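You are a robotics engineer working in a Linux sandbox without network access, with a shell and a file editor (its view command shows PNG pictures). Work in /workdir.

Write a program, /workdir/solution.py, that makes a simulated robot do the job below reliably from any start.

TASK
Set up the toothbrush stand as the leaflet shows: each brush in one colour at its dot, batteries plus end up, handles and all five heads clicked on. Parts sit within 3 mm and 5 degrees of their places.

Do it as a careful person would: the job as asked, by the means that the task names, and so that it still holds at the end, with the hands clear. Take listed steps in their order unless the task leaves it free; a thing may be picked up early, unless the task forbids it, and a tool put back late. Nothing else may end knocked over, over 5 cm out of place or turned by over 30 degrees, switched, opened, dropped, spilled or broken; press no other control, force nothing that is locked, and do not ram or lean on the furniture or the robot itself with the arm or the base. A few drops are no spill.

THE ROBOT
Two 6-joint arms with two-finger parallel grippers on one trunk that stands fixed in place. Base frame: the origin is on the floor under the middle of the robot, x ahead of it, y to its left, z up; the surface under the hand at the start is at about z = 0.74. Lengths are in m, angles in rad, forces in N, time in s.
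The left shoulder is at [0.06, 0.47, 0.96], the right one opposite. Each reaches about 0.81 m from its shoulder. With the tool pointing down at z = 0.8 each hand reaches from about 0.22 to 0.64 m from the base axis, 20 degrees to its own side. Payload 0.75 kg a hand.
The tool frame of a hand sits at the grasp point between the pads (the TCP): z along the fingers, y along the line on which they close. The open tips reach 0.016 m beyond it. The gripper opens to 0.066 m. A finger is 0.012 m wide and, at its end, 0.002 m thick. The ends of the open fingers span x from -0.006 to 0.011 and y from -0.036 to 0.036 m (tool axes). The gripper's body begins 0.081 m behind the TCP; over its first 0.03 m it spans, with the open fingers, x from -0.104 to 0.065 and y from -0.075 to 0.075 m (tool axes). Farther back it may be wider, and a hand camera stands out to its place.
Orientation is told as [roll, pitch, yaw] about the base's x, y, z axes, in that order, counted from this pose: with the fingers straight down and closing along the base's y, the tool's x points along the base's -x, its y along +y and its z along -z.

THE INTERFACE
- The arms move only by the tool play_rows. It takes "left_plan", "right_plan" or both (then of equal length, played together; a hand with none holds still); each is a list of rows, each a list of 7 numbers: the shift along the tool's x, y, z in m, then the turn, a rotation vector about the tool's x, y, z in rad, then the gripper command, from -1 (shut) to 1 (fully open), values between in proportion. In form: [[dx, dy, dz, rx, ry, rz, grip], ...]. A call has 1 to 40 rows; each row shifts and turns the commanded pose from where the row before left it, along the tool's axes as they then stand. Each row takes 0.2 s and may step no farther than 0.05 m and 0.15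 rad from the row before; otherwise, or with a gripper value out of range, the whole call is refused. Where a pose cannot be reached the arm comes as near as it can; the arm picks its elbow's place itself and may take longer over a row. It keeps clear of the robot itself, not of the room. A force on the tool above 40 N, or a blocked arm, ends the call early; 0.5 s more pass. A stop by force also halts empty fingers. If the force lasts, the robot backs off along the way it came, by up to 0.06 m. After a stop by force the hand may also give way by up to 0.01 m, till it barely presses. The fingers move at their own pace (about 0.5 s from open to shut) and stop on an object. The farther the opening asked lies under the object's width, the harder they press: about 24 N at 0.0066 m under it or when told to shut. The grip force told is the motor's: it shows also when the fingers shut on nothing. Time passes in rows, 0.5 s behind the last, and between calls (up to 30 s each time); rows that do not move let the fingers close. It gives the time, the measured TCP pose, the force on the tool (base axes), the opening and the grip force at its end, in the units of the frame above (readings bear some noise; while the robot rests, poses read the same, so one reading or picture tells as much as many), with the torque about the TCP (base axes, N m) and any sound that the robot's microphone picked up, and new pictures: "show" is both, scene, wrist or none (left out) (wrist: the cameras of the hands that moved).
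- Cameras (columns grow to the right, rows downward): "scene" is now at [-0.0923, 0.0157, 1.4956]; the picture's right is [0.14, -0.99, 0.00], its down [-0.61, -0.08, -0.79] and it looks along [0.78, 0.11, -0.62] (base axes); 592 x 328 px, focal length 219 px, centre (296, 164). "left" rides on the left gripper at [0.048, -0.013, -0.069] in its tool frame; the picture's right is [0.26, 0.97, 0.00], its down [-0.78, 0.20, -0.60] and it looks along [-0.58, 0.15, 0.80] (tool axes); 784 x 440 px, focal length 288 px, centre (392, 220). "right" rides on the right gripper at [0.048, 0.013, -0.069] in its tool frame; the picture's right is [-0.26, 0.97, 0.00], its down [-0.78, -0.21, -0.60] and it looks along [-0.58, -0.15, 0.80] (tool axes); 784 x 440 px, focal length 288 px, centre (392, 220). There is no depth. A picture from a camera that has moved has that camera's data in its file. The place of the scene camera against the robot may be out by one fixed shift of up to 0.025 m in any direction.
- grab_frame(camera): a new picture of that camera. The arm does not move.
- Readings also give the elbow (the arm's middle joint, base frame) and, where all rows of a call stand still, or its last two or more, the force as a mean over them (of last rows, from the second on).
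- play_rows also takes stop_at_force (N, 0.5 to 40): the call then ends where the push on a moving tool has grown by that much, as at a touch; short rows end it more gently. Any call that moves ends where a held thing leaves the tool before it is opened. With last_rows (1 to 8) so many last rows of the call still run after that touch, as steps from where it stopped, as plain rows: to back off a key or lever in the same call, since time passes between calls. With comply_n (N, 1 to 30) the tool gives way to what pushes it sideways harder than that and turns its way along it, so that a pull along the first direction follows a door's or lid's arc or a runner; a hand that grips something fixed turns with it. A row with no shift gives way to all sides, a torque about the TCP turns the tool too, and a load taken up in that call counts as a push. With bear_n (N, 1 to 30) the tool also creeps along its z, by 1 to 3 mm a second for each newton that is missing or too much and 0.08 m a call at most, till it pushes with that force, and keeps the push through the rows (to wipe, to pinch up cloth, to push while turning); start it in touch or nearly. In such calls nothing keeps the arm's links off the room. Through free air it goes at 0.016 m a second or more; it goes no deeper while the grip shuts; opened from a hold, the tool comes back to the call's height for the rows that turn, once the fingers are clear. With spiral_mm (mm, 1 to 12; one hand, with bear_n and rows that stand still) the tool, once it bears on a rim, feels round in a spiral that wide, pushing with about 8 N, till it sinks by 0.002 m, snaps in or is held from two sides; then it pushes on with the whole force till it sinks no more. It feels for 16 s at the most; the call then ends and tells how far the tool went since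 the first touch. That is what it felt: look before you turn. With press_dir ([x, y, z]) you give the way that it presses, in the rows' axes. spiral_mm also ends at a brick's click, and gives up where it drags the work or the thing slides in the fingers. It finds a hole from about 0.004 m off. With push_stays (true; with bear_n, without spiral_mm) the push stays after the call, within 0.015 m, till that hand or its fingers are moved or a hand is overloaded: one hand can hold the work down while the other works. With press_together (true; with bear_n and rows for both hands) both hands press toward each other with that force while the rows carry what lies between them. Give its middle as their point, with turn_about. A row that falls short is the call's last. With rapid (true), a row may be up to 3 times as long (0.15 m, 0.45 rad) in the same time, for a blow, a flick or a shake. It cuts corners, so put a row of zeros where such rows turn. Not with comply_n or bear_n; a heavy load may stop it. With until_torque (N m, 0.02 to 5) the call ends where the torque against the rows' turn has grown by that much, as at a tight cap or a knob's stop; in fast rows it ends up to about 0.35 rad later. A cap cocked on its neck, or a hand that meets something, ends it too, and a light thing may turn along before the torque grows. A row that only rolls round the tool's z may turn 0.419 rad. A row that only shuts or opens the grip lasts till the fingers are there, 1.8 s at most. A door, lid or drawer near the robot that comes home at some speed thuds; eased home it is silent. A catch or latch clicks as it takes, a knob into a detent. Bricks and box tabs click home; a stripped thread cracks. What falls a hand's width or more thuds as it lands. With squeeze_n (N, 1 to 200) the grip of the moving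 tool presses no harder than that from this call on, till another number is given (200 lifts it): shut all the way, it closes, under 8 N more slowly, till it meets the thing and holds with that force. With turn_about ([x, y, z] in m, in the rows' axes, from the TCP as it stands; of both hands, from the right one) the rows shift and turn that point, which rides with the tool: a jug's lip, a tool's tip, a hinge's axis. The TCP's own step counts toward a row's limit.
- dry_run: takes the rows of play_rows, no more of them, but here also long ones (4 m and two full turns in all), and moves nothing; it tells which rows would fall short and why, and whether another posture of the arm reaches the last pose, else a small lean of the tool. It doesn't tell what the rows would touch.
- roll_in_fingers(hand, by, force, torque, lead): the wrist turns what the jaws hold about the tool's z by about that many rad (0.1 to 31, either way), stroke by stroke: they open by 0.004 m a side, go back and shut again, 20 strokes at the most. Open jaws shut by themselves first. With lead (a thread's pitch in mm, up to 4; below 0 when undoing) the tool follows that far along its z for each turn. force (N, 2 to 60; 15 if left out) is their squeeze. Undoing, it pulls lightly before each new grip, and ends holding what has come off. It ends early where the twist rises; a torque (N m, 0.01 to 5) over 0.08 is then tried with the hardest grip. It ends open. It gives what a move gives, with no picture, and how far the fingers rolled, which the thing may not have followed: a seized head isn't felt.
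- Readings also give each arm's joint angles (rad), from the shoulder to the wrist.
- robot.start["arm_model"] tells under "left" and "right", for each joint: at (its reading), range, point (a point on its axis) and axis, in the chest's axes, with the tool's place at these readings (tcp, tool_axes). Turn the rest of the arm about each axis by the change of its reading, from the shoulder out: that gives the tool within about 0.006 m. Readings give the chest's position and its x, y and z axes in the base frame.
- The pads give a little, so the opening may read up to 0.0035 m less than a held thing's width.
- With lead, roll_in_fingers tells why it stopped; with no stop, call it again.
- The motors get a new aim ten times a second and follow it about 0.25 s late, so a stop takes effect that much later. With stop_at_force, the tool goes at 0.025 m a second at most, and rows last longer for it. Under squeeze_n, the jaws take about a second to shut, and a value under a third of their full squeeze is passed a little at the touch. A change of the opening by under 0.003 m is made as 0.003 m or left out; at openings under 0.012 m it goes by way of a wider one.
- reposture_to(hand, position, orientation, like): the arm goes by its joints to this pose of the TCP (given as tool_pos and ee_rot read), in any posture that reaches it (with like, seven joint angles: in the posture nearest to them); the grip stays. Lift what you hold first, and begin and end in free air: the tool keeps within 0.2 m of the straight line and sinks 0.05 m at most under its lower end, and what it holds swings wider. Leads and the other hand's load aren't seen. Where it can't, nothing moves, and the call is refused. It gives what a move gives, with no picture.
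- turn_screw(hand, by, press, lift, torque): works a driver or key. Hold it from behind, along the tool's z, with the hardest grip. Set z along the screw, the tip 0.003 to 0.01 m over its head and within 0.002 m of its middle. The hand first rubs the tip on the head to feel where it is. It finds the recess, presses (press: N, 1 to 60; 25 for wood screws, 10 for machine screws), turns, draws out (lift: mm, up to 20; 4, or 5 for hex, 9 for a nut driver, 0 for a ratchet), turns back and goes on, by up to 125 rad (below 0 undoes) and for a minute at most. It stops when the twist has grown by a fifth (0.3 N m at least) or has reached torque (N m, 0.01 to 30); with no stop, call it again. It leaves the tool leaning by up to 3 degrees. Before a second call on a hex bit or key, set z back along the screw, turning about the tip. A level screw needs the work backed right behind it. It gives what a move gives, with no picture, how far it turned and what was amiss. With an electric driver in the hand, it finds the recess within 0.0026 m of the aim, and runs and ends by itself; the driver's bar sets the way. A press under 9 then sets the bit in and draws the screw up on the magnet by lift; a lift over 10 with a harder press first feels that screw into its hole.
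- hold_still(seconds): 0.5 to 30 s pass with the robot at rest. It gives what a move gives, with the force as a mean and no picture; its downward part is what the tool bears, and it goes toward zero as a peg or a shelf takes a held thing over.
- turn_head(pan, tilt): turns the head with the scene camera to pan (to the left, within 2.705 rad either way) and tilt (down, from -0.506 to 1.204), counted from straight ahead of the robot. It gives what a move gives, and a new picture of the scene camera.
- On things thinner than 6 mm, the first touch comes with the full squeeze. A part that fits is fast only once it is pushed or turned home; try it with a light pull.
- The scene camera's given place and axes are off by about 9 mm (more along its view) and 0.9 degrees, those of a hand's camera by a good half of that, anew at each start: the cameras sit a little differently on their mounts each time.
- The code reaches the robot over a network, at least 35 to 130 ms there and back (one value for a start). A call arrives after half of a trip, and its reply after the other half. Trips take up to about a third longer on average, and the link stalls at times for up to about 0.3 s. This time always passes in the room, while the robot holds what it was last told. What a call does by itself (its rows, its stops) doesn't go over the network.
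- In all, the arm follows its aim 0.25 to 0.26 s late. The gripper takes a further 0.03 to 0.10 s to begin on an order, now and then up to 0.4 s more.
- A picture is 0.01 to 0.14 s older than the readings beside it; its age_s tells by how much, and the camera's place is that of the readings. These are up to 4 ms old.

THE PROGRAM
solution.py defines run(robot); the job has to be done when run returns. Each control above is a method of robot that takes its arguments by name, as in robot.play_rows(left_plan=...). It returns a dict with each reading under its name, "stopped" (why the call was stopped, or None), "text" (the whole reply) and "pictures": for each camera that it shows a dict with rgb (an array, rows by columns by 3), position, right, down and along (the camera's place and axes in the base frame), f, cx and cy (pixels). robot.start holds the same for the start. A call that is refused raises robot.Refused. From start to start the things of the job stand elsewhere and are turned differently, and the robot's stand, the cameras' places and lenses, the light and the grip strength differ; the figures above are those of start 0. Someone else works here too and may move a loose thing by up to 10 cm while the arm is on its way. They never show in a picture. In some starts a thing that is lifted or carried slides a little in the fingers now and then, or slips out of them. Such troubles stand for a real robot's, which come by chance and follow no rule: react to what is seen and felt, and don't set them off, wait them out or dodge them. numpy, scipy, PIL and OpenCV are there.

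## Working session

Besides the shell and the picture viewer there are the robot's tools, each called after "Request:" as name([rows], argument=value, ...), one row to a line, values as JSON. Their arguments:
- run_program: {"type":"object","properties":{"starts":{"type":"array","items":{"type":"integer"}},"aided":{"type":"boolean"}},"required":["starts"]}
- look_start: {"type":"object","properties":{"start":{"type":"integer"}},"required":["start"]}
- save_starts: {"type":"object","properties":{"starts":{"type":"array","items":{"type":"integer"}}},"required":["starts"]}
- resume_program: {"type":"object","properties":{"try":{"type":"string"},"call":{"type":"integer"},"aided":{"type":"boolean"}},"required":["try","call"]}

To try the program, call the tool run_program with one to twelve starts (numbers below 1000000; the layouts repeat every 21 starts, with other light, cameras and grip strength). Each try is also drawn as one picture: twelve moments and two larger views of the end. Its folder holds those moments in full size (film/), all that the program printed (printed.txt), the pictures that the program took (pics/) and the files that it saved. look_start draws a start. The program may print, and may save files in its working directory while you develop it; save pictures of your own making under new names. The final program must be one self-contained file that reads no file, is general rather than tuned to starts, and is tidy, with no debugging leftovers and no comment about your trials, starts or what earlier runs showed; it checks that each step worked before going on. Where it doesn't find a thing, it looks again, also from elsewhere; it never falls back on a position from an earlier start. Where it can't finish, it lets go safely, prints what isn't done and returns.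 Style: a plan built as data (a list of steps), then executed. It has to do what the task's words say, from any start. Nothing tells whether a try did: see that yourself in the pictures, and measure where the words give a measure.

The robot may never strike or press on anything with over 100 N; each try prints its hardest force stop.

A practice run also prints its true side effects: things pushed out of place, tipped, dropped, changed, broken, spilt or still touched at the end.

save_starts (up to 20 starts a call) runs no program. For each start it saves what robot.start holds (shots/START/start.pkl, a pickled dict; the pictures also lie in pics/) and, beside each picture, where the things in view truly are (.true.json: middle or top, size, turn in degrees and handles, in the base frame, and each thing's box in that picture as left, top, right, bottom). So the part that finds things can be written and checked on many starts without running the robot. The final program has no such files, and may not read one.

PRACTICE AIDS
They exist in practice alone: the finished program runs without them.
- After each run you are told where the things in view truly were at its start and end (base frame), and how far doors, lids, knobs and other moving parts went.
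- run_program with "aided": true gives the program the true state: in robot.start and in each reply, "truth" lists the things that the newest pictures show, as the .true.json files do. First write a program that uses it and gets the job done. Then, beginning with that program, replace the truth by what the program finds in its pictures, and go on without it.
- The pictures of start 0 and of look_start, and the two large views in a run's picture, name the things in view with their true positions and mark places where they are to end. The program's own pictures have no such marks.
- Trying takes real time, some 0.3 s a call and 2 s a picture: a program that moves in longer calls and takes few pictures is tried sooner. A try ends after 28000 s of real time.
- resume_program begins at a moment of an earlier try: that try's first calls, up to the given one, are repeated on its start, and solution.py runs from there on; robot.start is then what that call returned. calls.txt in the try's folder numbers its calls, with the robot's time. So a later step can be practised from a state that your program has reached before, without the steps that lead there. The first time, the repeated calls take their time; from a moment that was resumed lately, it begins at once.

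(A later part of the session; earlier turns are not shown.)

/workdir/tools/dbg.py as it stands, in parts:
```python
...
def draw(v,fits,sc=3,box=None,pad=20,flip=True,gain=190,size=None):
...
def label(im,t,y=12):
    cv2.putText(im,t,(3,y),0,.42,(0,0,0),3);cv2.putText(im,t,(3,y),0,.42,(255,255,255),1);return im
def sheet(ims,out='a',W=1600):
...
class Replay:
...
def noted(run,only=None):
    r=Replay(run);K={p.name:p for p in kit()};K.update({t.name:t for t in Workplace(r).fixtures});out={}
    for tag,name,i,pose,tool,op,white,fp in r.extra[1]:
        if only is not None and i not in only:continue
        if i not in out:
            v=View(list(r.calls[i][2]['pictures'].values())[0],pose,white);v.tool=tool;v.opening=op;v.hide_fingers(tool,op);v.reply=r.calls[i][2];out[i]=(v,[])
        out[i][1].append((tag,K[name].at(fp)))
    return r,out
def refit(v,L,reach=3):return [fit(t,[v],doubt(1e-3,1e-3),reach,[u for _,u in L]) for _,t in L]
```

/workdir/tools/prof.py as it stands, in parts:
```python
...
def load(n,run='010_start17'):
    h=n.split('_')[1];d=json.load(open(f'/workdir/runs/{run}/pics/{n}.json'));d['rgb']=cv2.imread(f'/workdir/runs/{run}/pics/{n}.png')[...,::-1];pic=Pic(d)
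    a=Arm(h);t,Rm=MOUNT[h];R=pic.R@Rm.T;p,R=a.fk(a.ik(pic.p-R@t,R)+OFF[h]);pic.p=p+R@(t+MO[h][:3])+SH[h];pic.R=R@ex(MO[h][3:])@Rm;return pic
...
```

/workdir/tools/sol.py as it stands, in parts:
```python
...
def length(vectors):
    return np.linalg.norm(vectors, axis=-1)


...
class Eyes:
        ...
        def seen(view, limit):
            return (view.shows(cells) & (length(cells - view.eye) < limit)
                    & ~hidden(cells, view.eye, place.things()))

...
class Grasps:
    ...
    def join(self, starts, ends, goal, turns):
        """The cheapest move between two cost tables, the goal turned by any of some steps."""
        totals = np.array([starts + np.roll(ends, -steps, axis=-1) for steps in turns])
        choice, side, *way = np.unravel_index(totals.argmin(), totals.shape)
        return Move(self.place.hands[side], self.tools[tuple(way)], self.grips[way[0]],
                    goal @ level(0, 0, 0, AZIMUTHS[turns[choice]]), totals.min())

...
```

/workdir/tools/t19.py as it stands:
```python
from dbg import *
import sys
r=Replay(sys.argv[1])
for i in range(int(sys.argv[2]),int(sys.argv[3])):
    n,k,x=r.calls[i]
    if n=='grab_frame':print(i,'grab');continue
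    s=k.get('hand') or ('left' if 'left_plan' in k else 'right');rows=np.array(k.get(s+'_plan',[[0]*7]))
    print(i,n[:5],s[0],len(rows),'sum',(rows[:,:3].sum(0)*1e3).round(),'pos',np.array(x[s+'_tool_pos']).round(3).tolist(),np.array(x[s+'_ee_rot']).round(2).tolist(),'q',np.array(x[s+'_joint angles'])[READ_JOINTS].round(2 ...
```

View /workdir/view/a.png

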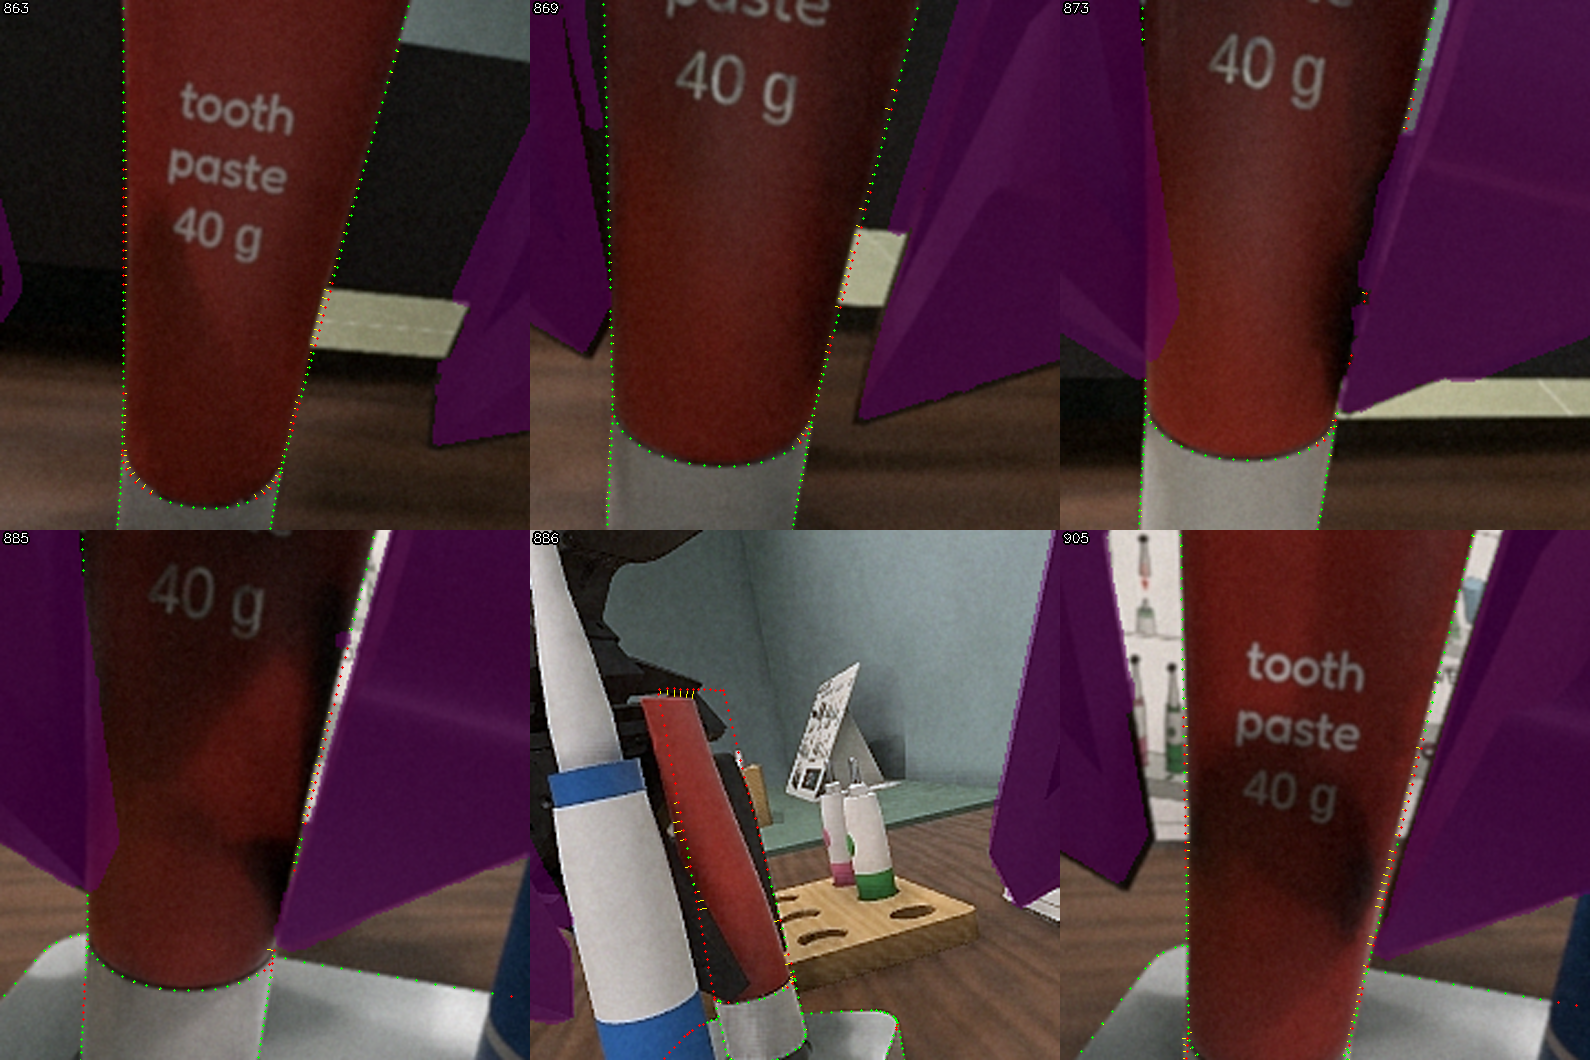

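```bash
cd /workdir/tools; cat > t25.py <<'E'
from dbg import *
import sys,re
for d in sorted(glob.glob('/workdir/runs/'+sys.argv[1]+'*/log.pkl')):
    try:st,calls,_=pickle.load(open(d,'rb'))
    except Exception as e:continue
    name=d.split('/')[3];seen={};grips=0;out=[];shut={'left':False,'right':False};held=-99
    for i,(n,k,x,*_) in enumerate(calls):
        for s in shut:
            if s+'_plan' in k:
                now=k[s+'_plan'][-1][6]<-.99;grips+=now and not shut[s];shut[s]=now
        if x.get('stopped') or (x.get('heard') and 'snap' not in x['heard']):
            s='left' if 'left_plan' in k else 'right';out.append(f"  {i} {s} {np.round(x[s+'_tool_pos'],3)} {x.get('heard')} {(x['stopped'] or '')[11:110]}")
        if n=='grab_frame':
          for t in x.get('truth') or []:
            if t['name'] in('battery','brush head'):continue
            c=np.array(t['centre']);o=seen.get(t['name'])
            if o is not None and length(c-o[1])>.012 and abs(c[2]-o[1][2])<.004 and c[2]<.81:out.append(f"  moved {t['name']} {o[0]}->{i} {(c-o[1])*1e3} yaw {t['yaw']-o[2]}")
            seen[t['name']]=(i,c,t['yaw'])
    print(name,len(calls),'grips',grips);print('\n'.join(out[:14]))
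E
python t25.py 0[12] 2>&1 | grep -v '^$' | cut -c1-190 | tail -90
```

```text
011_start17 25 grips 0
012_start17 0 grips 0
013_start14 135 grips 0
013_start19 135 grips 0
013_start3 135 grips 0
013_start8 135 grips 0
014_start0 240 grips 0
014_start10 183 grips 0
014_start2 79 grips 0
014_start5 97 grips 0
015_start2 237 grips 3
  moved pink battery case 233->236 [-23.  48.   0.] yaw -20.0
018_start11 503 grips 9
  moved pink battery case 144->147 [ 9. 66.  0.] yaw -8.0
018_start13 936 grips 18
  moved toothbrush stand 129->146 [-103.  -60.    0.] yaw 2.0
  249 left [0.37 0.04 0.79] None row 5 (left hand): the force on the tool passed its limit at 40 N (the readings are from after the 
  moved green battery case 368->371 [   9. -240.    1.] yaw -3.0
019_start11 1173 grips 12
  moved blue battery case 113->117 [  41. -250.    2.] yaw -140.0
  moved green battery case 291->295 [ -19. -293.    1.] yaw 225.0
  641 right [ 0.21 -0.04  0.85] None row 25 (right hand): the arm was blocked (arm near the robot's body); the commanded pose is now the
  865 right [ 0.36 -0.32  0.79] None row 17 (right hand): the force on the tool passed its limit at 62 N (the readings are from after th
  866 right [ 0.36 -0.32  0.79] None row 6 (right hand): the force on the tool passed its limit at 52 N (the readings are from after the
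  867 right [ 0.36 -0.32  0.79] None row 7 (right hand): the force on the tool passed its limit at 54 N (the readings are from after the
  868 right [ 0.36 -0.32  0.79] None row 6 (right hand): the force on the tool passed its limit at 61 N (the readings are from after the
  869 right [ 0.36 -0.32  0.79] None row 6 (right hand): the force on the tool passed its limit at 52 N (the readings are from after the
  870 right [ 0.36 -0.32  0.79] None row 6 (right hand): the force on the tool passed its limit at 57 N (the readings are from after the
  873 right [ 0.35 -0.23  0.76] None row 19 (right hand): the force on the tool passed its limit at 48 N (the readings are from after th
  874 right [ 0.35 -0.23  0.76] None row 7 (right hand): the force on the tool passed its limit at 55 N (the readings are from after the
  875 right [ 0.35 -0.23  0.76] None row 6 (right hand): the force on the tool passed its limit at 58 N (the readings are from after the
  876 right [ 0.34 -0.23  0.76] None row 5 (right hand): the force on the tool passed its limit at 53 N (the readings are from after the
  877 right [ 0.34 -0.23  0.76] None row 5 (right hand): the force on the tool passed its limit at 48 N (the readings are from after the
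019_start13 1401 grips 26
  moved toothbrush stand 129->145 [-85. -46.   0.] yaw 4.0
  moved pink battery case 203->206 [61. 70.  0.] yaw 1.0
  moved green battery case 265->268 [  27. -223.    2.] yaw -6.0
019_start2 1059 grips 11
  moved pink battery case 123->127 [115. -92.   2.] yaw -97.0
  687 left [0.21 0.04 1.  ] thud 
  724 left [ 0.37 -0.05  0.76] None row 27 (left hand): the force on the tool passed its limit at 60 N (the readings are from after the
  725 left [ 0.37 -0.05  0.76] None row 8 (left hand): the force on the tool passed its limit at 52 N (the readings are from after the 
  726 left [ 0.37 -0.05  0.76] None row 8 (left hand): the force on the tool passed its limit at 51 N (the readings are from after the 
  727 left [ 0.37 -0.05  0.76] None row 8 (left hand): the force on the tool passed its limit at 52 N (the readings are from after the 
  728 left [ 0.37 -0.05  0.76] None row 8 (left hand): the force on the tool passed its limit at 52 N (the readings are from after the 
  729 left [ 0.37 -0.05  0.76] None row 8 (left hand): the force on the tool passed its limit at 53 N (the readings are from after the 
  732 left [0.59 0.22 0.92] pop row 17 (left hand): the arm was blocked (hand on something outside); the commanded pose is now the 
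  737 left [0.56 0.15 0.89] None row 18 (left hand): the arm was blocked (hand on something outside); the commanded pose is now the 
  739 left [0.53 0.19 0.87] pop 
  742 left [ 0.37 -0.11  0.78] pop row 30 (left hand): the force on the tool passed its limit at 47 N (the readings are from after the
  747 left [ 0.38 -0.11  0.81] None row 30 (left hand): the force on the tool passed its limit at 40 N (the readings are from after the
  752 left [ 0.37 -0.1   0.78] None row 30 (left hand): the force on the tool passed its limit at 52 N (the readings are from after the
021_start21 65 grips 0
021_start30 1463 grips 27
  moved toothbrush stand 108->125 [ -91. -145.    0.] yaw -4.0
  moved green battery case 221->225 [ -46. -395.    2.] yaw 210.0
  652 right [ 0.33 -0.26  0.79] pop 
  835 right [0.45 0.11 0.9 ] thud, thud 
021_start32 1454 grips 25
  moved green battery case 189->193 [ -22. -294.    0.] yaw 232.0
021_start35 1257 grips 22
  moved blue battery case 118->121 [ 97. -86.   3.] yaw 265.0
  moved pink battery case 172->176 [  81. -382.    2.] yaw -92.0
026_start21 964 grips 13
  moved toothbrush stand 127->140 [-91. -28.   0.] yaw -29.0
026_start24 655 grips 11
  moved toothbrush stand 101->117 [-112.   59.    0.] yaw 5.0
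  moved blue battery case 141->145 [  87. -242.    0.] yaw -231.0
026_start26 1501 grips 11
  moved toothbrush stand 99->114 [-134.   15.    0.] yaw 4.0
  137 left [ 0.28 -0.01  0.78] None row 10 (left hand): the force on the tool passed its limit at 40 N (the readings are from after the
  moved toothbrush stand 163->180 [-28.  25.   0.] yaw 2.0
  moved blue battery case 303->308 [ 0. 15. -2.] yaw 0.0
  834 left [0.35 0.34 0.91] thud row 13 (left hand): the held thing left the tool; the commanded pose is now the measured one
  moved rinsing cup 980->984 [99.  5.  0.] yaw -1.0
  moved toothpaste tube 1436->1459 [23. -4. -3.] yaw -3.0
026_start30 1043 grips 11
  moved toothbrush stand 108->123 [ -83. -141.    0.] yaw -3.0
  moved toothbrush stand 139->152 [ 12. -15.   0.] yaw -8.0
  176 left [0.23 0.   0.78] None row 10 (left hand): the force on the tool passed its limit at 40 N (the readings are from after the
  moved toothbrush stand 202->214 [-11.  19.   0.] yaw 8.0
  moved toothbrush stand 230->245 [  9. -16.   0.] yaw -8.0
  moved toothbrush stand 261->275 [-11.  19.   0.] yaw 7.0
  moved toothbrush stand 315->328 [-13. -45.   0.] yaw 8.0
026_start32 953 grips 11
  moved blue battery case 110->113 [  40. -250.   -3.] yaw -134.0
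026_start35 699 grips 5
  moved toothbrush stand 101->116 [-78.  -6.   0.] yaw -32.0
  moved toothbrush stand 132->147 [-33. -48.   0.] yaw 1.0
```

```bash
cd /workdir; grep -nE "STEP|TROUBLE|TRUE|AGAIN|ENTRY|slip|held blue case|Not done|drag " runs/026_start26/printed.txt | sed 's/stand \[.*//; s/  */ /g' | cut -c1-130 | awk '!/held/ || ++n%6==1' | head -120
```

```text
2:drag 1.0 [ 0.37 -0.04 -155.03] [((146, -34.6), 8), ((146, -34.6), 6)] []
7:drag 0.5 [ 0.38 -0.04 -154.59] [((146, -34.6), 6)] []
10:TROUBLE Stopped('the left hand was stopped: stopped in row 10 (left hand): the force on the tool passed its limit at 40 N (the 
11:drag 0.4 [ 0.39 0.02 -165.14] [((-17.5, 0), 3)] []
16:drag -0.2 [ 0.4 0.02 -164.08] [] []
18:STEP case blue blue case [('left', 1.0, 32, 26)] call 192 t460 cpu228
24: [205]held blue case m0.94/0.94 n91 [ 1. 0.4 -0.6] [-0.2 -1.7 0.2]
41: [232]held blue case m0.85/0.85 n90 [-0.1 -0.2 -1. ] [-0.1 -3.9 0.1]
44: ENTRY case [-7.2 4.8] 2.5
45:AGAIN
70: [262]held blue case m0.81/0.81 n92 [-0.7 0.3 1.8] [ 0.3 1.3 -0.3]
81: ENTRY case [-10.1 7.4] 3.5
82:AGAIN
103: [294]held blue case m0.85/0.85 n91 [-1. 0.3 1.6] [ 0.2 -2.2 -0.2]
114: ENTRY case [-3.1 11.4] 1.5
115:AGAIN
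136: [326]held blue case m0.90/0.90 n89 [0. 0.2 2.8] [ 0. -1.1 -0. ]
147: ENTRY case [-3. 6.2] 0.2
148:AGAIN
169: [358]held blue case m0.80/0.80 n90 [-0.7 0.4 1.5] [-0. -1. 0.]
180: ENTRY case [-0.9 12.1] 0.2
181:AGAIN
202: [391]held blue case m0.77/0.77 n91 [-1.1 0.4 2. ] [-0.1 -0.5 0.1]
213: ENTRY case [-6.4 11.7] 0.4
214:AGAIN
235: [424]held blue case m0.74/0.74 n86 [-1.1 0.8 2.7] [-0.1 2.9 0.1]
246: ENTRY case [-7.3 12.9] 0.8
247:AGAIN
260:TROUBLE Lost('the stand is not where it was') 446
263:STEP case blue blue case [('left', 0.6, 8, 26)] call 482 t1129 cpu255
272: [500]held blue case m0.74/0.74 n83 [-0.5 0.1 -0. ] [ 0.1 -1.6 -0. ]
286: ENTRY case [-0.9 -1. ] -2.6
287: 0N:19.1(-3) [4.7 3.9] 0.3 2N:19.3(-3) [4.6 4. ] 0.3 4N:20.0(-2) [4.5 4. ] 0.3 AGAIN
292: [526]held blue case m0.75/0.75 n85 [-0. 0.2 0.5] [-0. 0.7 0. ]
323: ENTRY case [0.2 1. ] -3.7
324: 0N:18.7(-2) [ 1. -0.1] -0.1 2N:23.4(-2) [ 2. -0.8] 0.3 4N:25.5(-3) [ 2.1 -1. ] 0.3 AGAIN
325: [562]held blue case m0.77/0.77 n81 [-0.1 0.6 0.1] [-0.8 -0.5 0.2]
346: ENTRY case [-5.4 -0.6] 0.8
347:AGAIN
358: [595]held blue case m0.73/0.73 n84 [-0.9 0.1 2.5] [-0. -0.4 0. ]
374: ENTRY case [-0.1 0. ] -2.8
375: 0N:18.5(0) [-0.6 -3.2] 0.1 2N:30.7(-2) [ 2. -5.6] 0.1 4N:37.5(-3) [ 0.7 -4.2] 0.1 AGAIN
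391: [630]held blue case m0.80/0.80 n81 [-0.8 0.2 1.9] [-0.2 -0.3 0. ]
407: ENTRY case [2.6 2.1] 14.0
408:AGAIN
424: [661]held blue case m0.76/0.76 n84 [-0.9 0.3 2.2] [-0.2 -0.3 0. ]
429:TROUBLE Trouble('the left hand did not get to where it was sent') 667
431:TROUBLE Trouble('the left hand did not get to where it was sent') 674
433:TROUBLE Trouble('the left hand did not get to where it was sent') 682
435:TROUBLE Trouble('the left hand did not get to where it was sent') 694
437:TROUBLE Trouble('the left hand did not get to where it was sent') 701
440:TROUBLE Trouble('the left hand did not get to where it was sent') 707
441: [711]held blue case m0.84/0.84 n77 [ 0. -0. 0.] [0. 0.1 0. ]
442:TROUBLE Trouble('the left hand did not get to where it was sent') 713
444:TROUBLE Trouble('the left hand did not get to where it was sent') 719
446:TROUBLE Trouble('the left hand did not get to where it was sent') 725
448:TROUBLE Trouble('the left hand did not get to where it was sent') 731
450:TROUBLE Trouble('the left hand did not get to where it was sent') 737
453:TROUBLE Trouble('the left hand did not get to where it was sent') 743
454: [747]held blue case m0.85/0.85 n76 [-0.1 0. 0.4] [-0. 0.4 0. ]
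455:TROUBLE Trouble('the left hand did not get to where it was sent') 749
457:TROUBLE Trouble('the left hand did not get to where it was sent') 755
459:TROUBLE Trouble('the left hand did not get to where it was sent') 761
461:TROUBLE Trouble('the left hand did not get to where it was sent') 767
463:TROUBLE Trouble('the left hand did not get to where it was sent') 773
466:TROUBLE Trouble('the left hand did not get to where it was sent') 779
467: [783]held blue case m0.82/0.82 n77 [-0. -0. -0.] [ 0. -0. -0.]
468:TROUBLE Trouble('the left hand did not get to where it was sent') 785
470:TROUBLE Trouble('the left hand did not get to where it was sent') 791
472:TROUBLE Trouble('the left hand did not get to where it was sent') 797
474:TROUBLE Trouble('the left hand did not get to where it was sent') 803
476:TROUBLE Trouble('the left hand did not get to where it was sent') 809
479:TROUBLE Trouble('the left hand did not get to where it was sent') 815
480: [819]held blue case m0.82/0.82 n95 [ 3.2 -0.2 0.9] [0.1 1.9 0. ]
481:TROUBLE Trouble('the left hand did not get to where it was sent') 821
483:TROUBLE Trouble('the left hand did not get to where it was sent') 827
485:TROUBLE Trouble('the left hand did not get to where it was sent') 833
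487:TROUBLE Lost('the blue case is not where it was') 837
489:STEP head hood head [('right', 0.1, 16, 13)] call 845 t2148 cpu282
540: ENTRY head [-0.7 -0.6] -2.7
551:TRUE brush head [-115.8 318.9 -10.1] yaw 65.0 tilt 0 
553:STEP hood hood hood [('right', 0.3, 32, 40)] call 913 t2283 cpu291
563:TROUBLE Trouble('the fingers did not get round the hood') 929
564:STEP hood hood hood [('right', 0.3, 32, 40)] call 933 t2318 cpu291
586: ENTRY hood [0.8 1.1] -4.2
594:TRUE dust hood [ 1.5 -1. -0.3] yaw -180.0 tilt 0 
598:STEP tube tube tube [('left', 0.9, 40, 10)] call 975 t2403 cpu294
601:TROUBLE Lost('the tube is not where it was') 985
604:STEP tube tube tube [('left', 0.9, 48, 10)] call 998 t2452 cpu297
637: ENTRY tube [0.7 0.3] -4.0
640: [1043]slip tube m0.52/0.55 n178 [-14.3 2.2 -1. ] [ -6.2 -14. -2.8]
641: [1043]slip tube m0.65/0.65 n102 [ 29.2 -5.8 -40.6] [ 5.9 34.5 -0.7]
646:AGAIN
678: ENTRY tube [ 1.4 -0.6] -3.8
712:TROUBLE Lost('the tube is not where it was') 1115
715:STEP tube tube tube [('right', 4.0, 56, 28), ('left', 1.4, 40, 28)] call 1128 t2670 cpu311
727:STEP tube tube tube [('left', 1.2, 40, 28)] call 1165 t2748 cpu313
769: ENTRY tube [-3.8 1.2] 1.2
770:AGAIN
792: ENTRY tube [-0.7 -0.7] -3.6
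793: 0N:9.1(2) [1.6 0.2] -1.5 2N:9.0(-2) [1.7 0.1] -1.4 4N:8.3(-1) [1.5 0.1] -1.6 AGAIN
825: ENTRY tube [-4.9 3.9] 4.7
826:AGAIN
858: ENTRY tube [-15.4 10.6] 6.1
859:AGAIN
891: ENTRY tube [-16.7 2.6] 2.1
892:AGAIN
924: ENTRY tube [-12.7 8.6] -4.2
925:AGAIN
957: ENTRY tube [-22.7 -0.2] 2.4
958:AGAIN
970: [1408]slip tube m0.55/0.59 n191 [-2.8 2. 10.8] [-0.4 -0.5 0.2]
971: [1408]slip tube m0.32/0.35 n249 [-34.2 2.2 9.4] [ -0.9 -73.7 2.5]
992: ENTRY tube [-18.9 10.8] 2.3
993:AGAIN
999:TROUBLE Trouble('the tube did not go in') 1430
1004:STEP tube tube tube [('left', 0.4, 32, 10)] call 1460 t3399 cpu342
```

View /workdir/runs/026_start26/film.png

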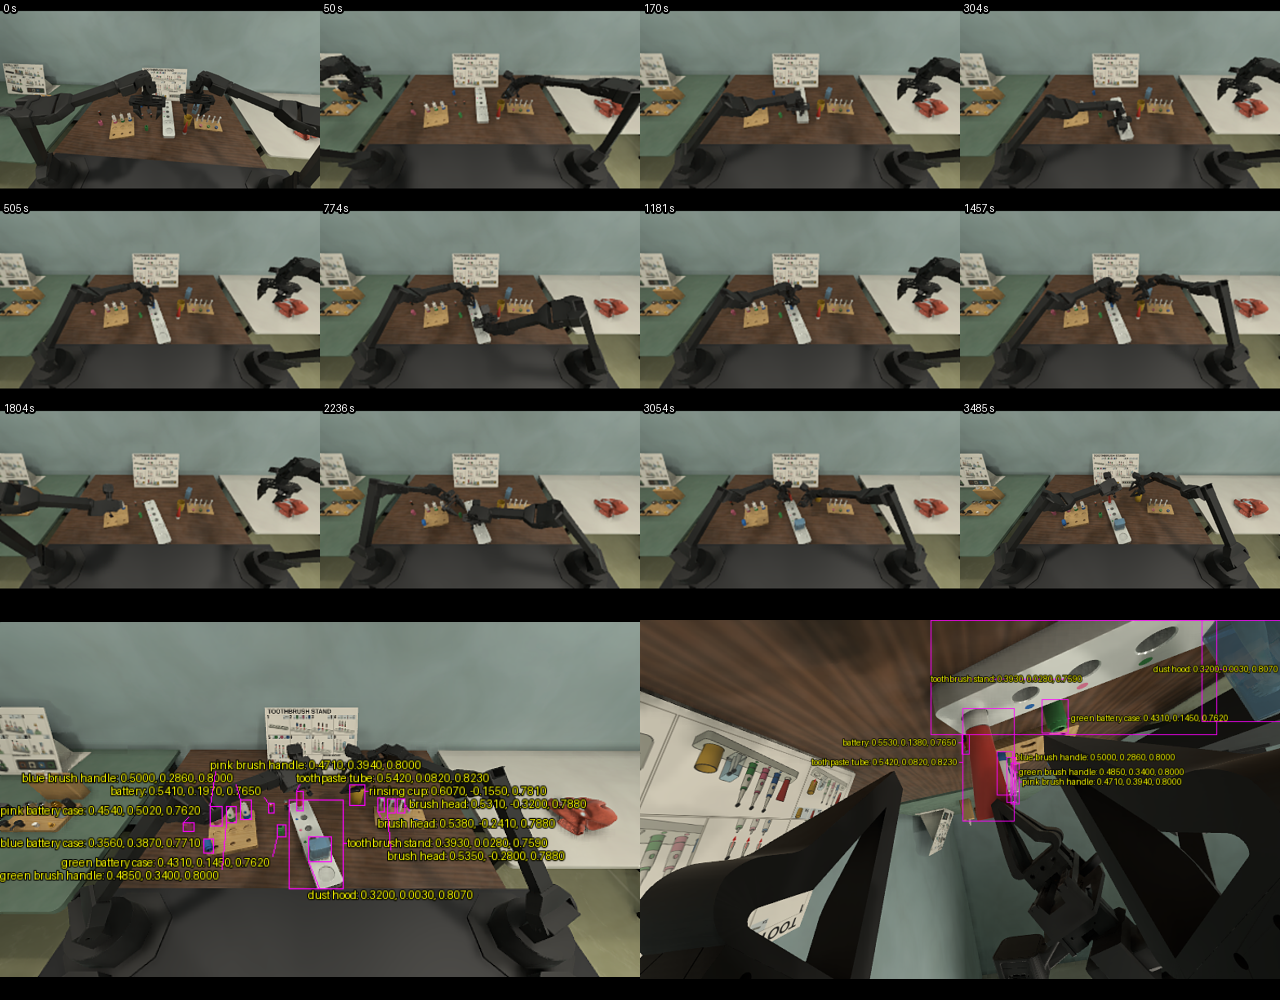

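```bash
cd /workdir/tools; sed -n 1,17p ../runs/026_start26/printed.txt | cut -c1-220; python t19.py 026_start26 128 141 | cut -c1-230; sed -n 1,47p ../runs/026_start30/printed.txt | grep -vE "stand stand"| cut -c1-200;  python t19.py 026_start30 170 178 | cut -c1-230
```

```text
True []
drag 1.0 [   0.37   -0.04 -155.03] [((146, -34.6), 8), ((146, -34.6), 6)] []
  [99]stand stand m0.83/0.85 n176 [-0.1 -0.7  0.3] [ 0.1 -0.  -0. ]
   8:5.0(1) [-0.   2.1]   4:2.8(3) [0.7 1.5]   0:-0.3(5) [0.9 1.2] pinch 0.017 [ 0.48  0.55 -0.09]
 dragged 0.0176 [ 4.48  3.05  1.21 -4.79 -0.59 24.54] [8.3, -2.1, -0.4]
 found [0.43 0.  ] -171.8405586882285
drag 0.5 [   0.38   -0.04 -154.59] [((146, -34.6), 6)] []
  [130]stand stand m0.70/0.84 n95 [ 0.  -0.4  0.2] [ 0. -0.  0.]
   8:8.5(1) [0.4 0.3]   4:3.1(2) [-0.2  1.5]   0:0.1(6) [-1.  2.] pinch 0.017 [-0.53  0.8   0.17]
TROUBLE Stopped('the left hand was stopped: stopped in row 10 (left hand): the force on the tool passed its limit at 40 N (the readings are from after the stop); the commanded pose is now the measured one') 141
drag 0.4 [   0.39    0.02 -165.14] [((-17.5, 0), 3)] []
  [163]stand stand m0.87/0.93 n176 [ 0.2 -0.   0.1] [ 0.3  0.  -0. ]
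   8:12.3(2) [ 1.8 -0.8]   4:5.7(1) [ 1.9 -0.7]   0:2.1(2) [ 2.  -0.6] pinch 0.031 [ 0.17 -0.68  1.29]
 dragged 0.0307 [ 7.83  5.3   3.2   0.01 -5.65 19.57] [9.7, -1.4, -0.6]
 found [0.4  0.02] -164.08334977099784
drag -0.2 [   0.4     0.02 -164.08] [] []
MARK 0 192
128 play_ l 35 sum [-453. -122.  314.] pos [0.282, 0.019, 0.81] [-0.01, -0.41, -3.01] q [0.97, 0.84, 1.16, 0.37, 1.36, -2.16] F [0.0, -0.0, 1.0] 32  
129 play_ l 15 sum [ 6. -1.  8.] pos [0.281, 0.02, 0.8] [-0.01, -0.41, -3.01] q [0.97, 0.85, 1.17, 0.37, 1.34, -2.17] F [1.0, -1.0, 1.0] 32  
130 grab
131 play_ l 15 sum [ 3. -1.  8.] pos [0.28, 0.021, 0.79] [-0.01, -0.42, -3.01] q [0.97, 0.86, 1.18, 0.38, 1.32, -2.17] F [-0.0, -1.0, 2.0] 32  
132 play_ l 15 sum [-0.  0. -1.] pos [0.282, 0.02, 0.789] [-0.0, -0.41, -3.0] q [0.97, 0.86, 1.18, 0.38, 1.31, -2.17] F [1.0, -1.0, 1.0] 32  
133 play_ l 5 sum [ 1. -0.  3.] pos [0.282, 0.02, 0.787] [-0.01, -0.42, -3.0] q [0.97, 0.87, 1.19, 0.38, 1.31, -2.17] F [-0.0, -0.0, 1.0] 32  
134 play_ l 5 sum [2. 0. 4.] pos [0.281, 0.022, 0.781] [-0.01, -0.42, -3.0] q [0.97, 0.88, 1.19, 0.38, 1.3, -2.18] F [-1.0, 2.0, 2.0] 32  
135 play_ l 5 sum [2. 0. 4.] pos [0.28, 0.022, 0.778] [-0.02, -0.42, -3.0] q [0.97, 0.88, 1.19, 0.38, 1.3, -2.18] F [-3.0, 6.0, 6.0] 32  
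136 play_ l 6 sum [0. 0. 0.] pos [0.281, 0.021, 0.778] [-0.0, -0.42, -3.01] q [0.97, 0.88, 1.19, 0.39, 1.3, -2.19] F [1.0, 0.0, 8.0] 17  
137 play_ l 19 sum [-68.  72.  27.] pos [0.278, -0.006, 0.778] [-0.01, -0.41, -2.88] q [1.0, 0.92, 1.11, 0.4, 1.28, -2.04] F [-1.0, 1.0, -3.0] 17  stopped in row 10 (left hand): the force on the tool passed its limit at 40 N (the 
138 play_ l 4 sum [ -2.   6. -13.] pos [0.278, -0.004, 0.778] [-0.02, -0.41, -2.89] q [1.0, 0.92, 1.11, 0.4, 1.29, -2.04] F [-3.0, 3.0, -8.0] 17  
139 play_ l 3 sum [0. 0. 0.] pos [0.277, -0.003, 0.779] [-0.02, -0.41, -2.89] q [1.0, 0.92, 1.11, 0.39, 1.29, -2.04] F [-2.0, 3.0, 0.0] 25  
140 play_ l 6 sum [-17.   2. -45.] pos [0.281, -0.006, 0.826] [-0.01, -0.4, -2.88] q [1.0, 0.84, 1.09, 0.39, 1.36, -1.99] F [1.0, -0.0, -2.0] 25  
True []
drag 1.0 [   0.37    0.03 -151.18] [((-17.5, 0), 9), ((-17.5, 0), 3)] []
   8:7.7(2) [-1.  1.]   4:3.5(3) [-1.1  1. ]   0:-1.4(2) [-0.9  1.1] pinch 0.0313 [ 0.12 -0.46 -0.64]
 dragged 0.0317 [ 0.83 -1.9  -1.68  1.13  1.1  12.32] [6.2, 5.0, -0.2]
 found [0.37 0.06] -148.98488609024307
drag 0.7 [   0.37    0.03 -149.82] [((-128, 0), 3), ((146, -34.6), 3)] []
   8:6.2(2) [-1.3  2.4]   4:4.6(2) [-0.6  2. ]   0:-0.4(2) [-0.7  2. ] pinch 0.0317 [-0.08 -0.24  0.38]
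 dragged 0.032 [ 0.94  2.95 -1.53  5.17  5.06  2.3 ] [-9.2, 9.8, 2.8]
 found [0.38 0.05] -156.89429579023607
drag 0.4 [   0.37    0.03 -149.6 ] [((146, -34.6), 3)] []
   8:7.8(2) [0.9 0.8]   4:2.8(2) [0.4 1.1]   0:-0.2(5) [0.7 1.3] pinch 0.0173 [ 0.79  0.91 -0.17]
TROUBLE Stopped('the left hand was stopped: stopped in row 10 (left hand): the force on the tool passed its limit at 40 N (the readings are from after the stop); the commanded pose is now the measured
drag 0.7 [   0.36    0.02 -144.8 ] [((-128, 0), 3), ((-17.5, 0), 3)] []
   8:6.4(2) [-1.5  1.4]   4:4.6(1) [-1.   1.6]   0:-1.6(2) [-1.3  1.9] pinch 0.0319 [-0.35 -0.29 -1.02]
 dragged 0.0319 [  0.77  -2.62  -0.61  -1.82  -6.22 -11.5 ] [7.2, -6.4, -4.5]
 found [0.37 0.06] -144.39982705619767
drag 0.7 [   0.37    0.03 -152.12] [((-128, 0), 3)] []
   8:6.8(2) [-1.1  1.1]   4:3.3(2) [-0.5  0.8]   0:0.3(1) [-0.4  0.9] pinch 0.0317 [-0.24 -0.46  0.49]
 dragged 0.032 [ 8.29  8.63 -1.71  3.48 -4.85 10.95] [3.9, 6.7, 3.3]
 found [0.38 0.04] -151.6639539077211
drag 0.7 [   0.36    0.02 -144.78] [((-128, 0), 3), ((-17.5, 0), 3)] []
   8:7.7(1) [ 0.1 -0. ]   4:5.1(2) [-0.3  0.4]   0:0.5(1) [-0.   0.5] pinch 0.0317 [-0.32 -0.26  0.68]
 dragged 0.0317 [  1.12  -3.3    0.72  -2.37  -7.04 -18.03] [8.2, -6.4, -5.4]
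 found [0.37 0.06] -144.66349302130945
drag 0.8 [   0.35    0.01 -137.01] [((146, 34.6), 4)] ['hood']
  [289]pre hood m0.68/0.68 n123 [2.7 0.4 1. ] [-0.2  0.  -4. ]
  [293]pre hood m0.61/0.61 n137 [-0.7 -0.1  0. ] [-0.2  0.2 -0.2]
 at [ 2.53 -0.91  1.01]
  [295]pre hood m0.59/0.59 n145 [-0.1 -0.1  0.3] [-0.2  0.2  0.1]
 at [ 1.29 -1.63 -1.07]
 grip [-0.1  0.3 -0.1 -0.6 -1.3  1.7] 39.4 10.2
 lift [0.2, 0.5, -2.2] [-2.53 -1.4  -0.69]
  [299]held hood m0.66/0.66 n138 [-0.4 -0.8  0.3] [ 0.4 -0.1  0. ]
  [301]held hood m0.73/0.73 n130 [0.9 1.1 5.9] [-0.7 -0.8  0.5]
   6:7.2(1) [-0.2  0.5]   4:6.4(2) [-0.1  0.5]   2:3.6(1) [0.2 0.9]   0:0.8(2) [-0.3  0.4]   -2:0.6(11) [-0.1  0.1]   -4:0.5(14) [-0.   0.2]
   8:7.1(2) [0.4 1. ]   4:4.1(1) [0.4 0.6]   0:0.2(3) [-0.2 -0.2] pinch 0.0169 [-0.54  0.19 -0.07]
 dragged 0.0169 [ 2.87  2.06  0.91  6.42 -5.4  -1.62] [5.1, 7.8, -7.9]
 found [0.36 0.02] -136.4523262065613
drag -0.3 [   0.36    0.02 -136.45] [] []
MARK 0 340
170 play_ l 15 sum [ 0. -1. -0.] pos [0.234, 0.03, 0.787] [-0.0, -0.39, -2.83] q [1.04, 0.72, 1.48, 0.43, 1.08, -2.03] F [0.0, -1.0, 2.0] 32  
171 play_ l 15 sum [-1. -1. -0.] pos [0.232, 0.031, 0.787] [-0.01, -0.38, -2.83] q [1.04, 0.71, 1.48, 0.42, 1.08, -2.02] F [-0.0, 0.0, 2.0] 32  
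172 play_ l 5 sum [1. 0. 3.] pos [0.234, 0.031, 0.784] [-0.01, -0.38, -2.83] q [1.04, 0.72, 1.48, 0.42, 1.07, -2.02] F [0.0, -1.0, 2.0] 32  
173 play_ l 5 sum [1. 0. 4.] pos [0.233, 0.031, 0.779] [-0.01, -0.39, -2.83] q [1.04, 0.73, 1.48, 0.43, 1.06, -2.03] F [-1.0, 1.0, 2.0] 32  
174 play_ l 5 sum [1. 0. 4.] pos [0.233, 0.031, 0.776] [-0.01, -0.39, -2.83] q [1.04, 0.74, 1.49, 0.44, 1.06, -2.04] F [-0.0, 2.0, 5.0] 32  
175 play_ l 6 sum [0. 0. 0.] pos [0.233, 0.031, 0.776] [-0.0, -0.39, -2.84] q [1.04, 0.74, 1.48, 0.44, 1.06, -2.05] F [-2.0, 5.0, 4.0] 17  
176 play_ l 10 sum [-25.  38.   7.] pos [0.235, 0.004, 0.775] [0.0, -0.38, -2.74] q [1.06, 0.78, 1.4, 0.44, 1.05, -1.91] F [2.0, -4.0, -1.0] 17  stopped in row 10 (left hand): the force on the tool passed its limit at 40 N (the re
177 play_ l 4 sum [ -5.   7. -11.] pos [0.235, 0.005, 0.775] [0.0, -0.37, -2.75] q [1.06, 0.78, 1.4, 0.43, 1.05, -1.92] F [-0.0, -0.0, -8.0] 17  
```

```bash
cd /workdir/tools; ls ../runs/026_start26/film; cat > a2.py <<'E'
from dbg import *
ims=[]
for run,idx in(('026_start26',[130,144,148]),('026_start30',[169,183,187])):
    r=Replay(run);G=[i for i,c in enumerate(r.calls) if c[0]=='grab_frame']
    for i in idx:
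        j=min(G,key=lambda g:abs(g-i));p=list(r.calls[j][2]['pictures'].values())[0]
        ims.append(label(cv2.resize(p['rgb'][::-1,::-1,::-1].copy(),None,fx=.68,fy=.68),f'{run} {j}'))
        print(run,j,[(t['name'],t['centre'],t['yaw'],t['tilt']) for t in r.calls[j][2]['truth'] if length(np.array(t['centre'][:2])-[.28,0])<.19])
sheet(ims)
E
python a2.py
```

```text
00_0s.png
01_50s.png
02_170s.png
03_304s.png
04_505s.png
05_774s.png
06_1181s.png
07_1457s.png
08_1804s.png
09_2236s.png
10_3054s.png
11_3485s.png
026_start26 130 [('toothbrush stand', [0.427, 0.005, 0.759], -172.0, 0)]
026_start26 147 [('toothbrush stand', [0.426, -0.004, 0.759], -166.0, 0)]
026_start26 147 [('toothbrush stand', [0.426, -0.004, 0.759], -166.0, 0)]
026_start30 168 [('toothbrush stand', [0.378, 0.05, 0.759], -157.0, 0), ('dust hood', [0.314, -0.118, 0.782], 109.0, 0), ('toothpaste tube', [0.437, -0.014, 0.801], 99.0, 0)]
026_start30 186 [('toothbrush stand', [0.378, 0.039, 0.759], -152.0, 0), ('dust hood', [0.314, -0.118, 0.782], 109.0, 0), ('toothpaste tube', [0.437, -0.014, 0.801], 99.0, 0)]
026_start30 186 [('toothbrush stand', [0.378, 0.039, 0.759], -152.0, 0), ('dust hood', [0.314, -0.118, 0.782], 109.0, 0), ('toothpaste tube', [0.437, -0.014, 0.801], 99.0, 0)]
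```

View /workdir/view/a.png

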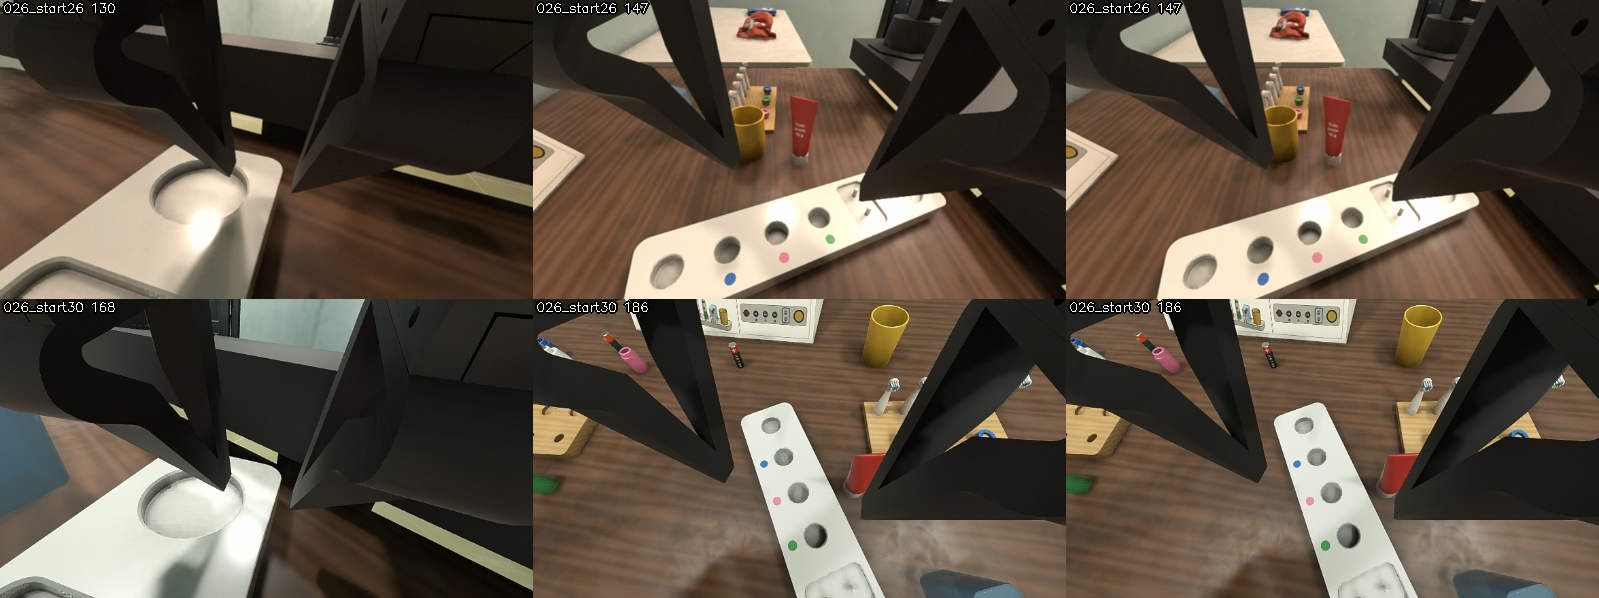

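```bash
cd /workdir/tools; python t19.py 026_start26 976 986 | cut -c1-200; sed -n 595,604p ../runs/026_start26/printed.txt | cut -c1-200; cat > a2.py <<'E'
from dbg import *
r=Replay('026_start26')
for j in(974,980,984):
    if r.calls[j][0]=='grab_frame':print(j,[(t['name'],t['centre'],t['yaw'],t['tilt']) for t in r.calls[j][2]['truth'] if 'cup' in t['name'] or 'tube' in t['name']])
ims=[]
for j in(974,980,984):
    if r.calls[j][0]=='grab_frame':
        p=list(r.calls[j][2]['pictures'].values())[0];ims.append(label(cv2.resize(p['rgb'][::-1,::-1,::-1].copy(),None,fx=.68,fy=.68),f'{j}'))
sheet(ims)
E
python a2.py
```

```text
976 repos r 1 sum [0. 0. 0.] pos [0.329, -0.549, 1.04] [0.0, 0.0, -0.3] q [-0.29, -0.25, 1.91, 0.0, 1.49, 0.01] F [-0.0, 1.0, 2.0] 66  
977 play_ l 22 sum [-107. -744.   68.] pos [0.382, -0.11, 0.892] [0.02, -0.69, -0.57] q [1.18, 0.85, 0.96, -0.55, 0.83, 0.88] F [-3.0, 8.0, 0.0] 66  
978 play_ l 14 sum [ 1.  5. 11.] pos [0.392, -0.111, 0.882] [0.02, -0.69, -0.57] q [1.17, 0.89, 0.91, -0.54, 0.83, 0.87] F [-3.0, 8.0, 0.0] 66  
979 play_ l 14 sum [-2.  1. -1.] pos [0.392, -0.11, 0.884] [0.01, -0.7, -0.56] q [1.16, 0.88, 0.93, -0.54, 0.82, 0.88] F [-4.0, 7.0, 0.0] 66  
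980 grab
981 play_ l 3 sum [0. 0. 0.] pos [0.392, -0.111, 0.885] [0.02, -0.69, -0.57] q [1.16, 0.88, 0.92, -0.53, 0.83, 0.87] F [-4.0, 9.0, -0.0] 28  
982 play_ l 7 sum [-1. -1. 44.] pos [0.417, -0.128, 0.852] [0.01, -0.69, -0.57] q [1.13, 1.06, 0.68, -0.48, 0.86, 0.78] F [-5.0, 11.0, 0.0] 28  
983 play_ l 4 sum [-0. -0.  8.] pos [0.422, -0.131, 0.845] [0.02, -0.69, -0.58] q [1.13, 1.1, 0.61, -0.48, 0.88, 0.76] F [-5.0, 10.0, 1.0] 28  
984 grab
985 play_ l 3 sum [-3. -2. -5.] pos [0.422, -0.132, 0.847] [0.02, -0.7, -0.58] q [1.13, 1.11, 0.6, -0.48, 0.88, 0.76] F [1.0, -0.0, 1.0] 28  
MARK 7 972
  [974]pre tube m0.93/0.92 n142 [ 1.4  3.  -1.4] [0.5 0.  0.3]
 inks [0.045, np.float32(0.012253357)]
STEP tube tube tube [('left', 0.9, 40, 10)] call 975 t2403 cpu294
  [980]pre tube m0.52/0.52 n119 [ 1.7 -3.2 -0.7] [-0.2 -0.2 -0.7]
  [984]pre tube m0.31/0.31 n151 [0.6 0.1 0.3] [-0.1 -0.3  0.6]
TROUBLE Lost('the tube is not where it was') 985
  [997]pre tube m0.96/0.97 n151 [-0.5  2.8 -0.7] [ 0.2  0.1 -0.5]
 inks [0.045, np.float32(0.01275759)]
STEP tube tube tube [('left', 0.9, 48, 10)] call 998 t2452 cpu297
974 [('rinsing cup', [0.508, -0.16, 0.781], -94.0, 0), ('toothpaste tube', [0.421, -0.134, 0.801], 151.0, 0)]
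980 [('rinsing cup', [0.508, -0.16, 0.781], -94.0, 0), ('toothpaste tube', [0.421, -0.134, 0.801], 151.0, 0)]
984 [('rinsing cup', [0.607, -0.155, 0.781], -95.0, 0), ('toothpaste tube', [0.421, -0.134, 0.801], 151.0, 0)]
```

View /workdir/view/a.png

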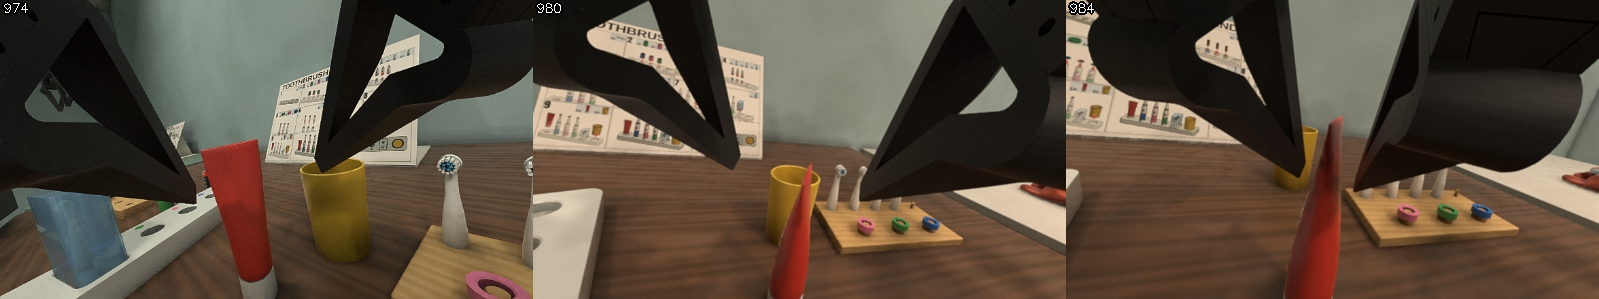

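```bash
cd /workdir/tools; cat > a2.py <<'E'
from dbg import *
ims=[]
for run,idx in(('026_start26',[974,980,984,997]),):
    r,N=noted(run,idx)
    for j in idx:
        v,L=N[j];ims.append(label(draw(v,refit(v,[l for l in L if l[1].kind=='tube'][:1],5),size=(400,800),pad=25),str(j)))
sheet(ims)
E
python a2.py
```

```text
(no output)
```

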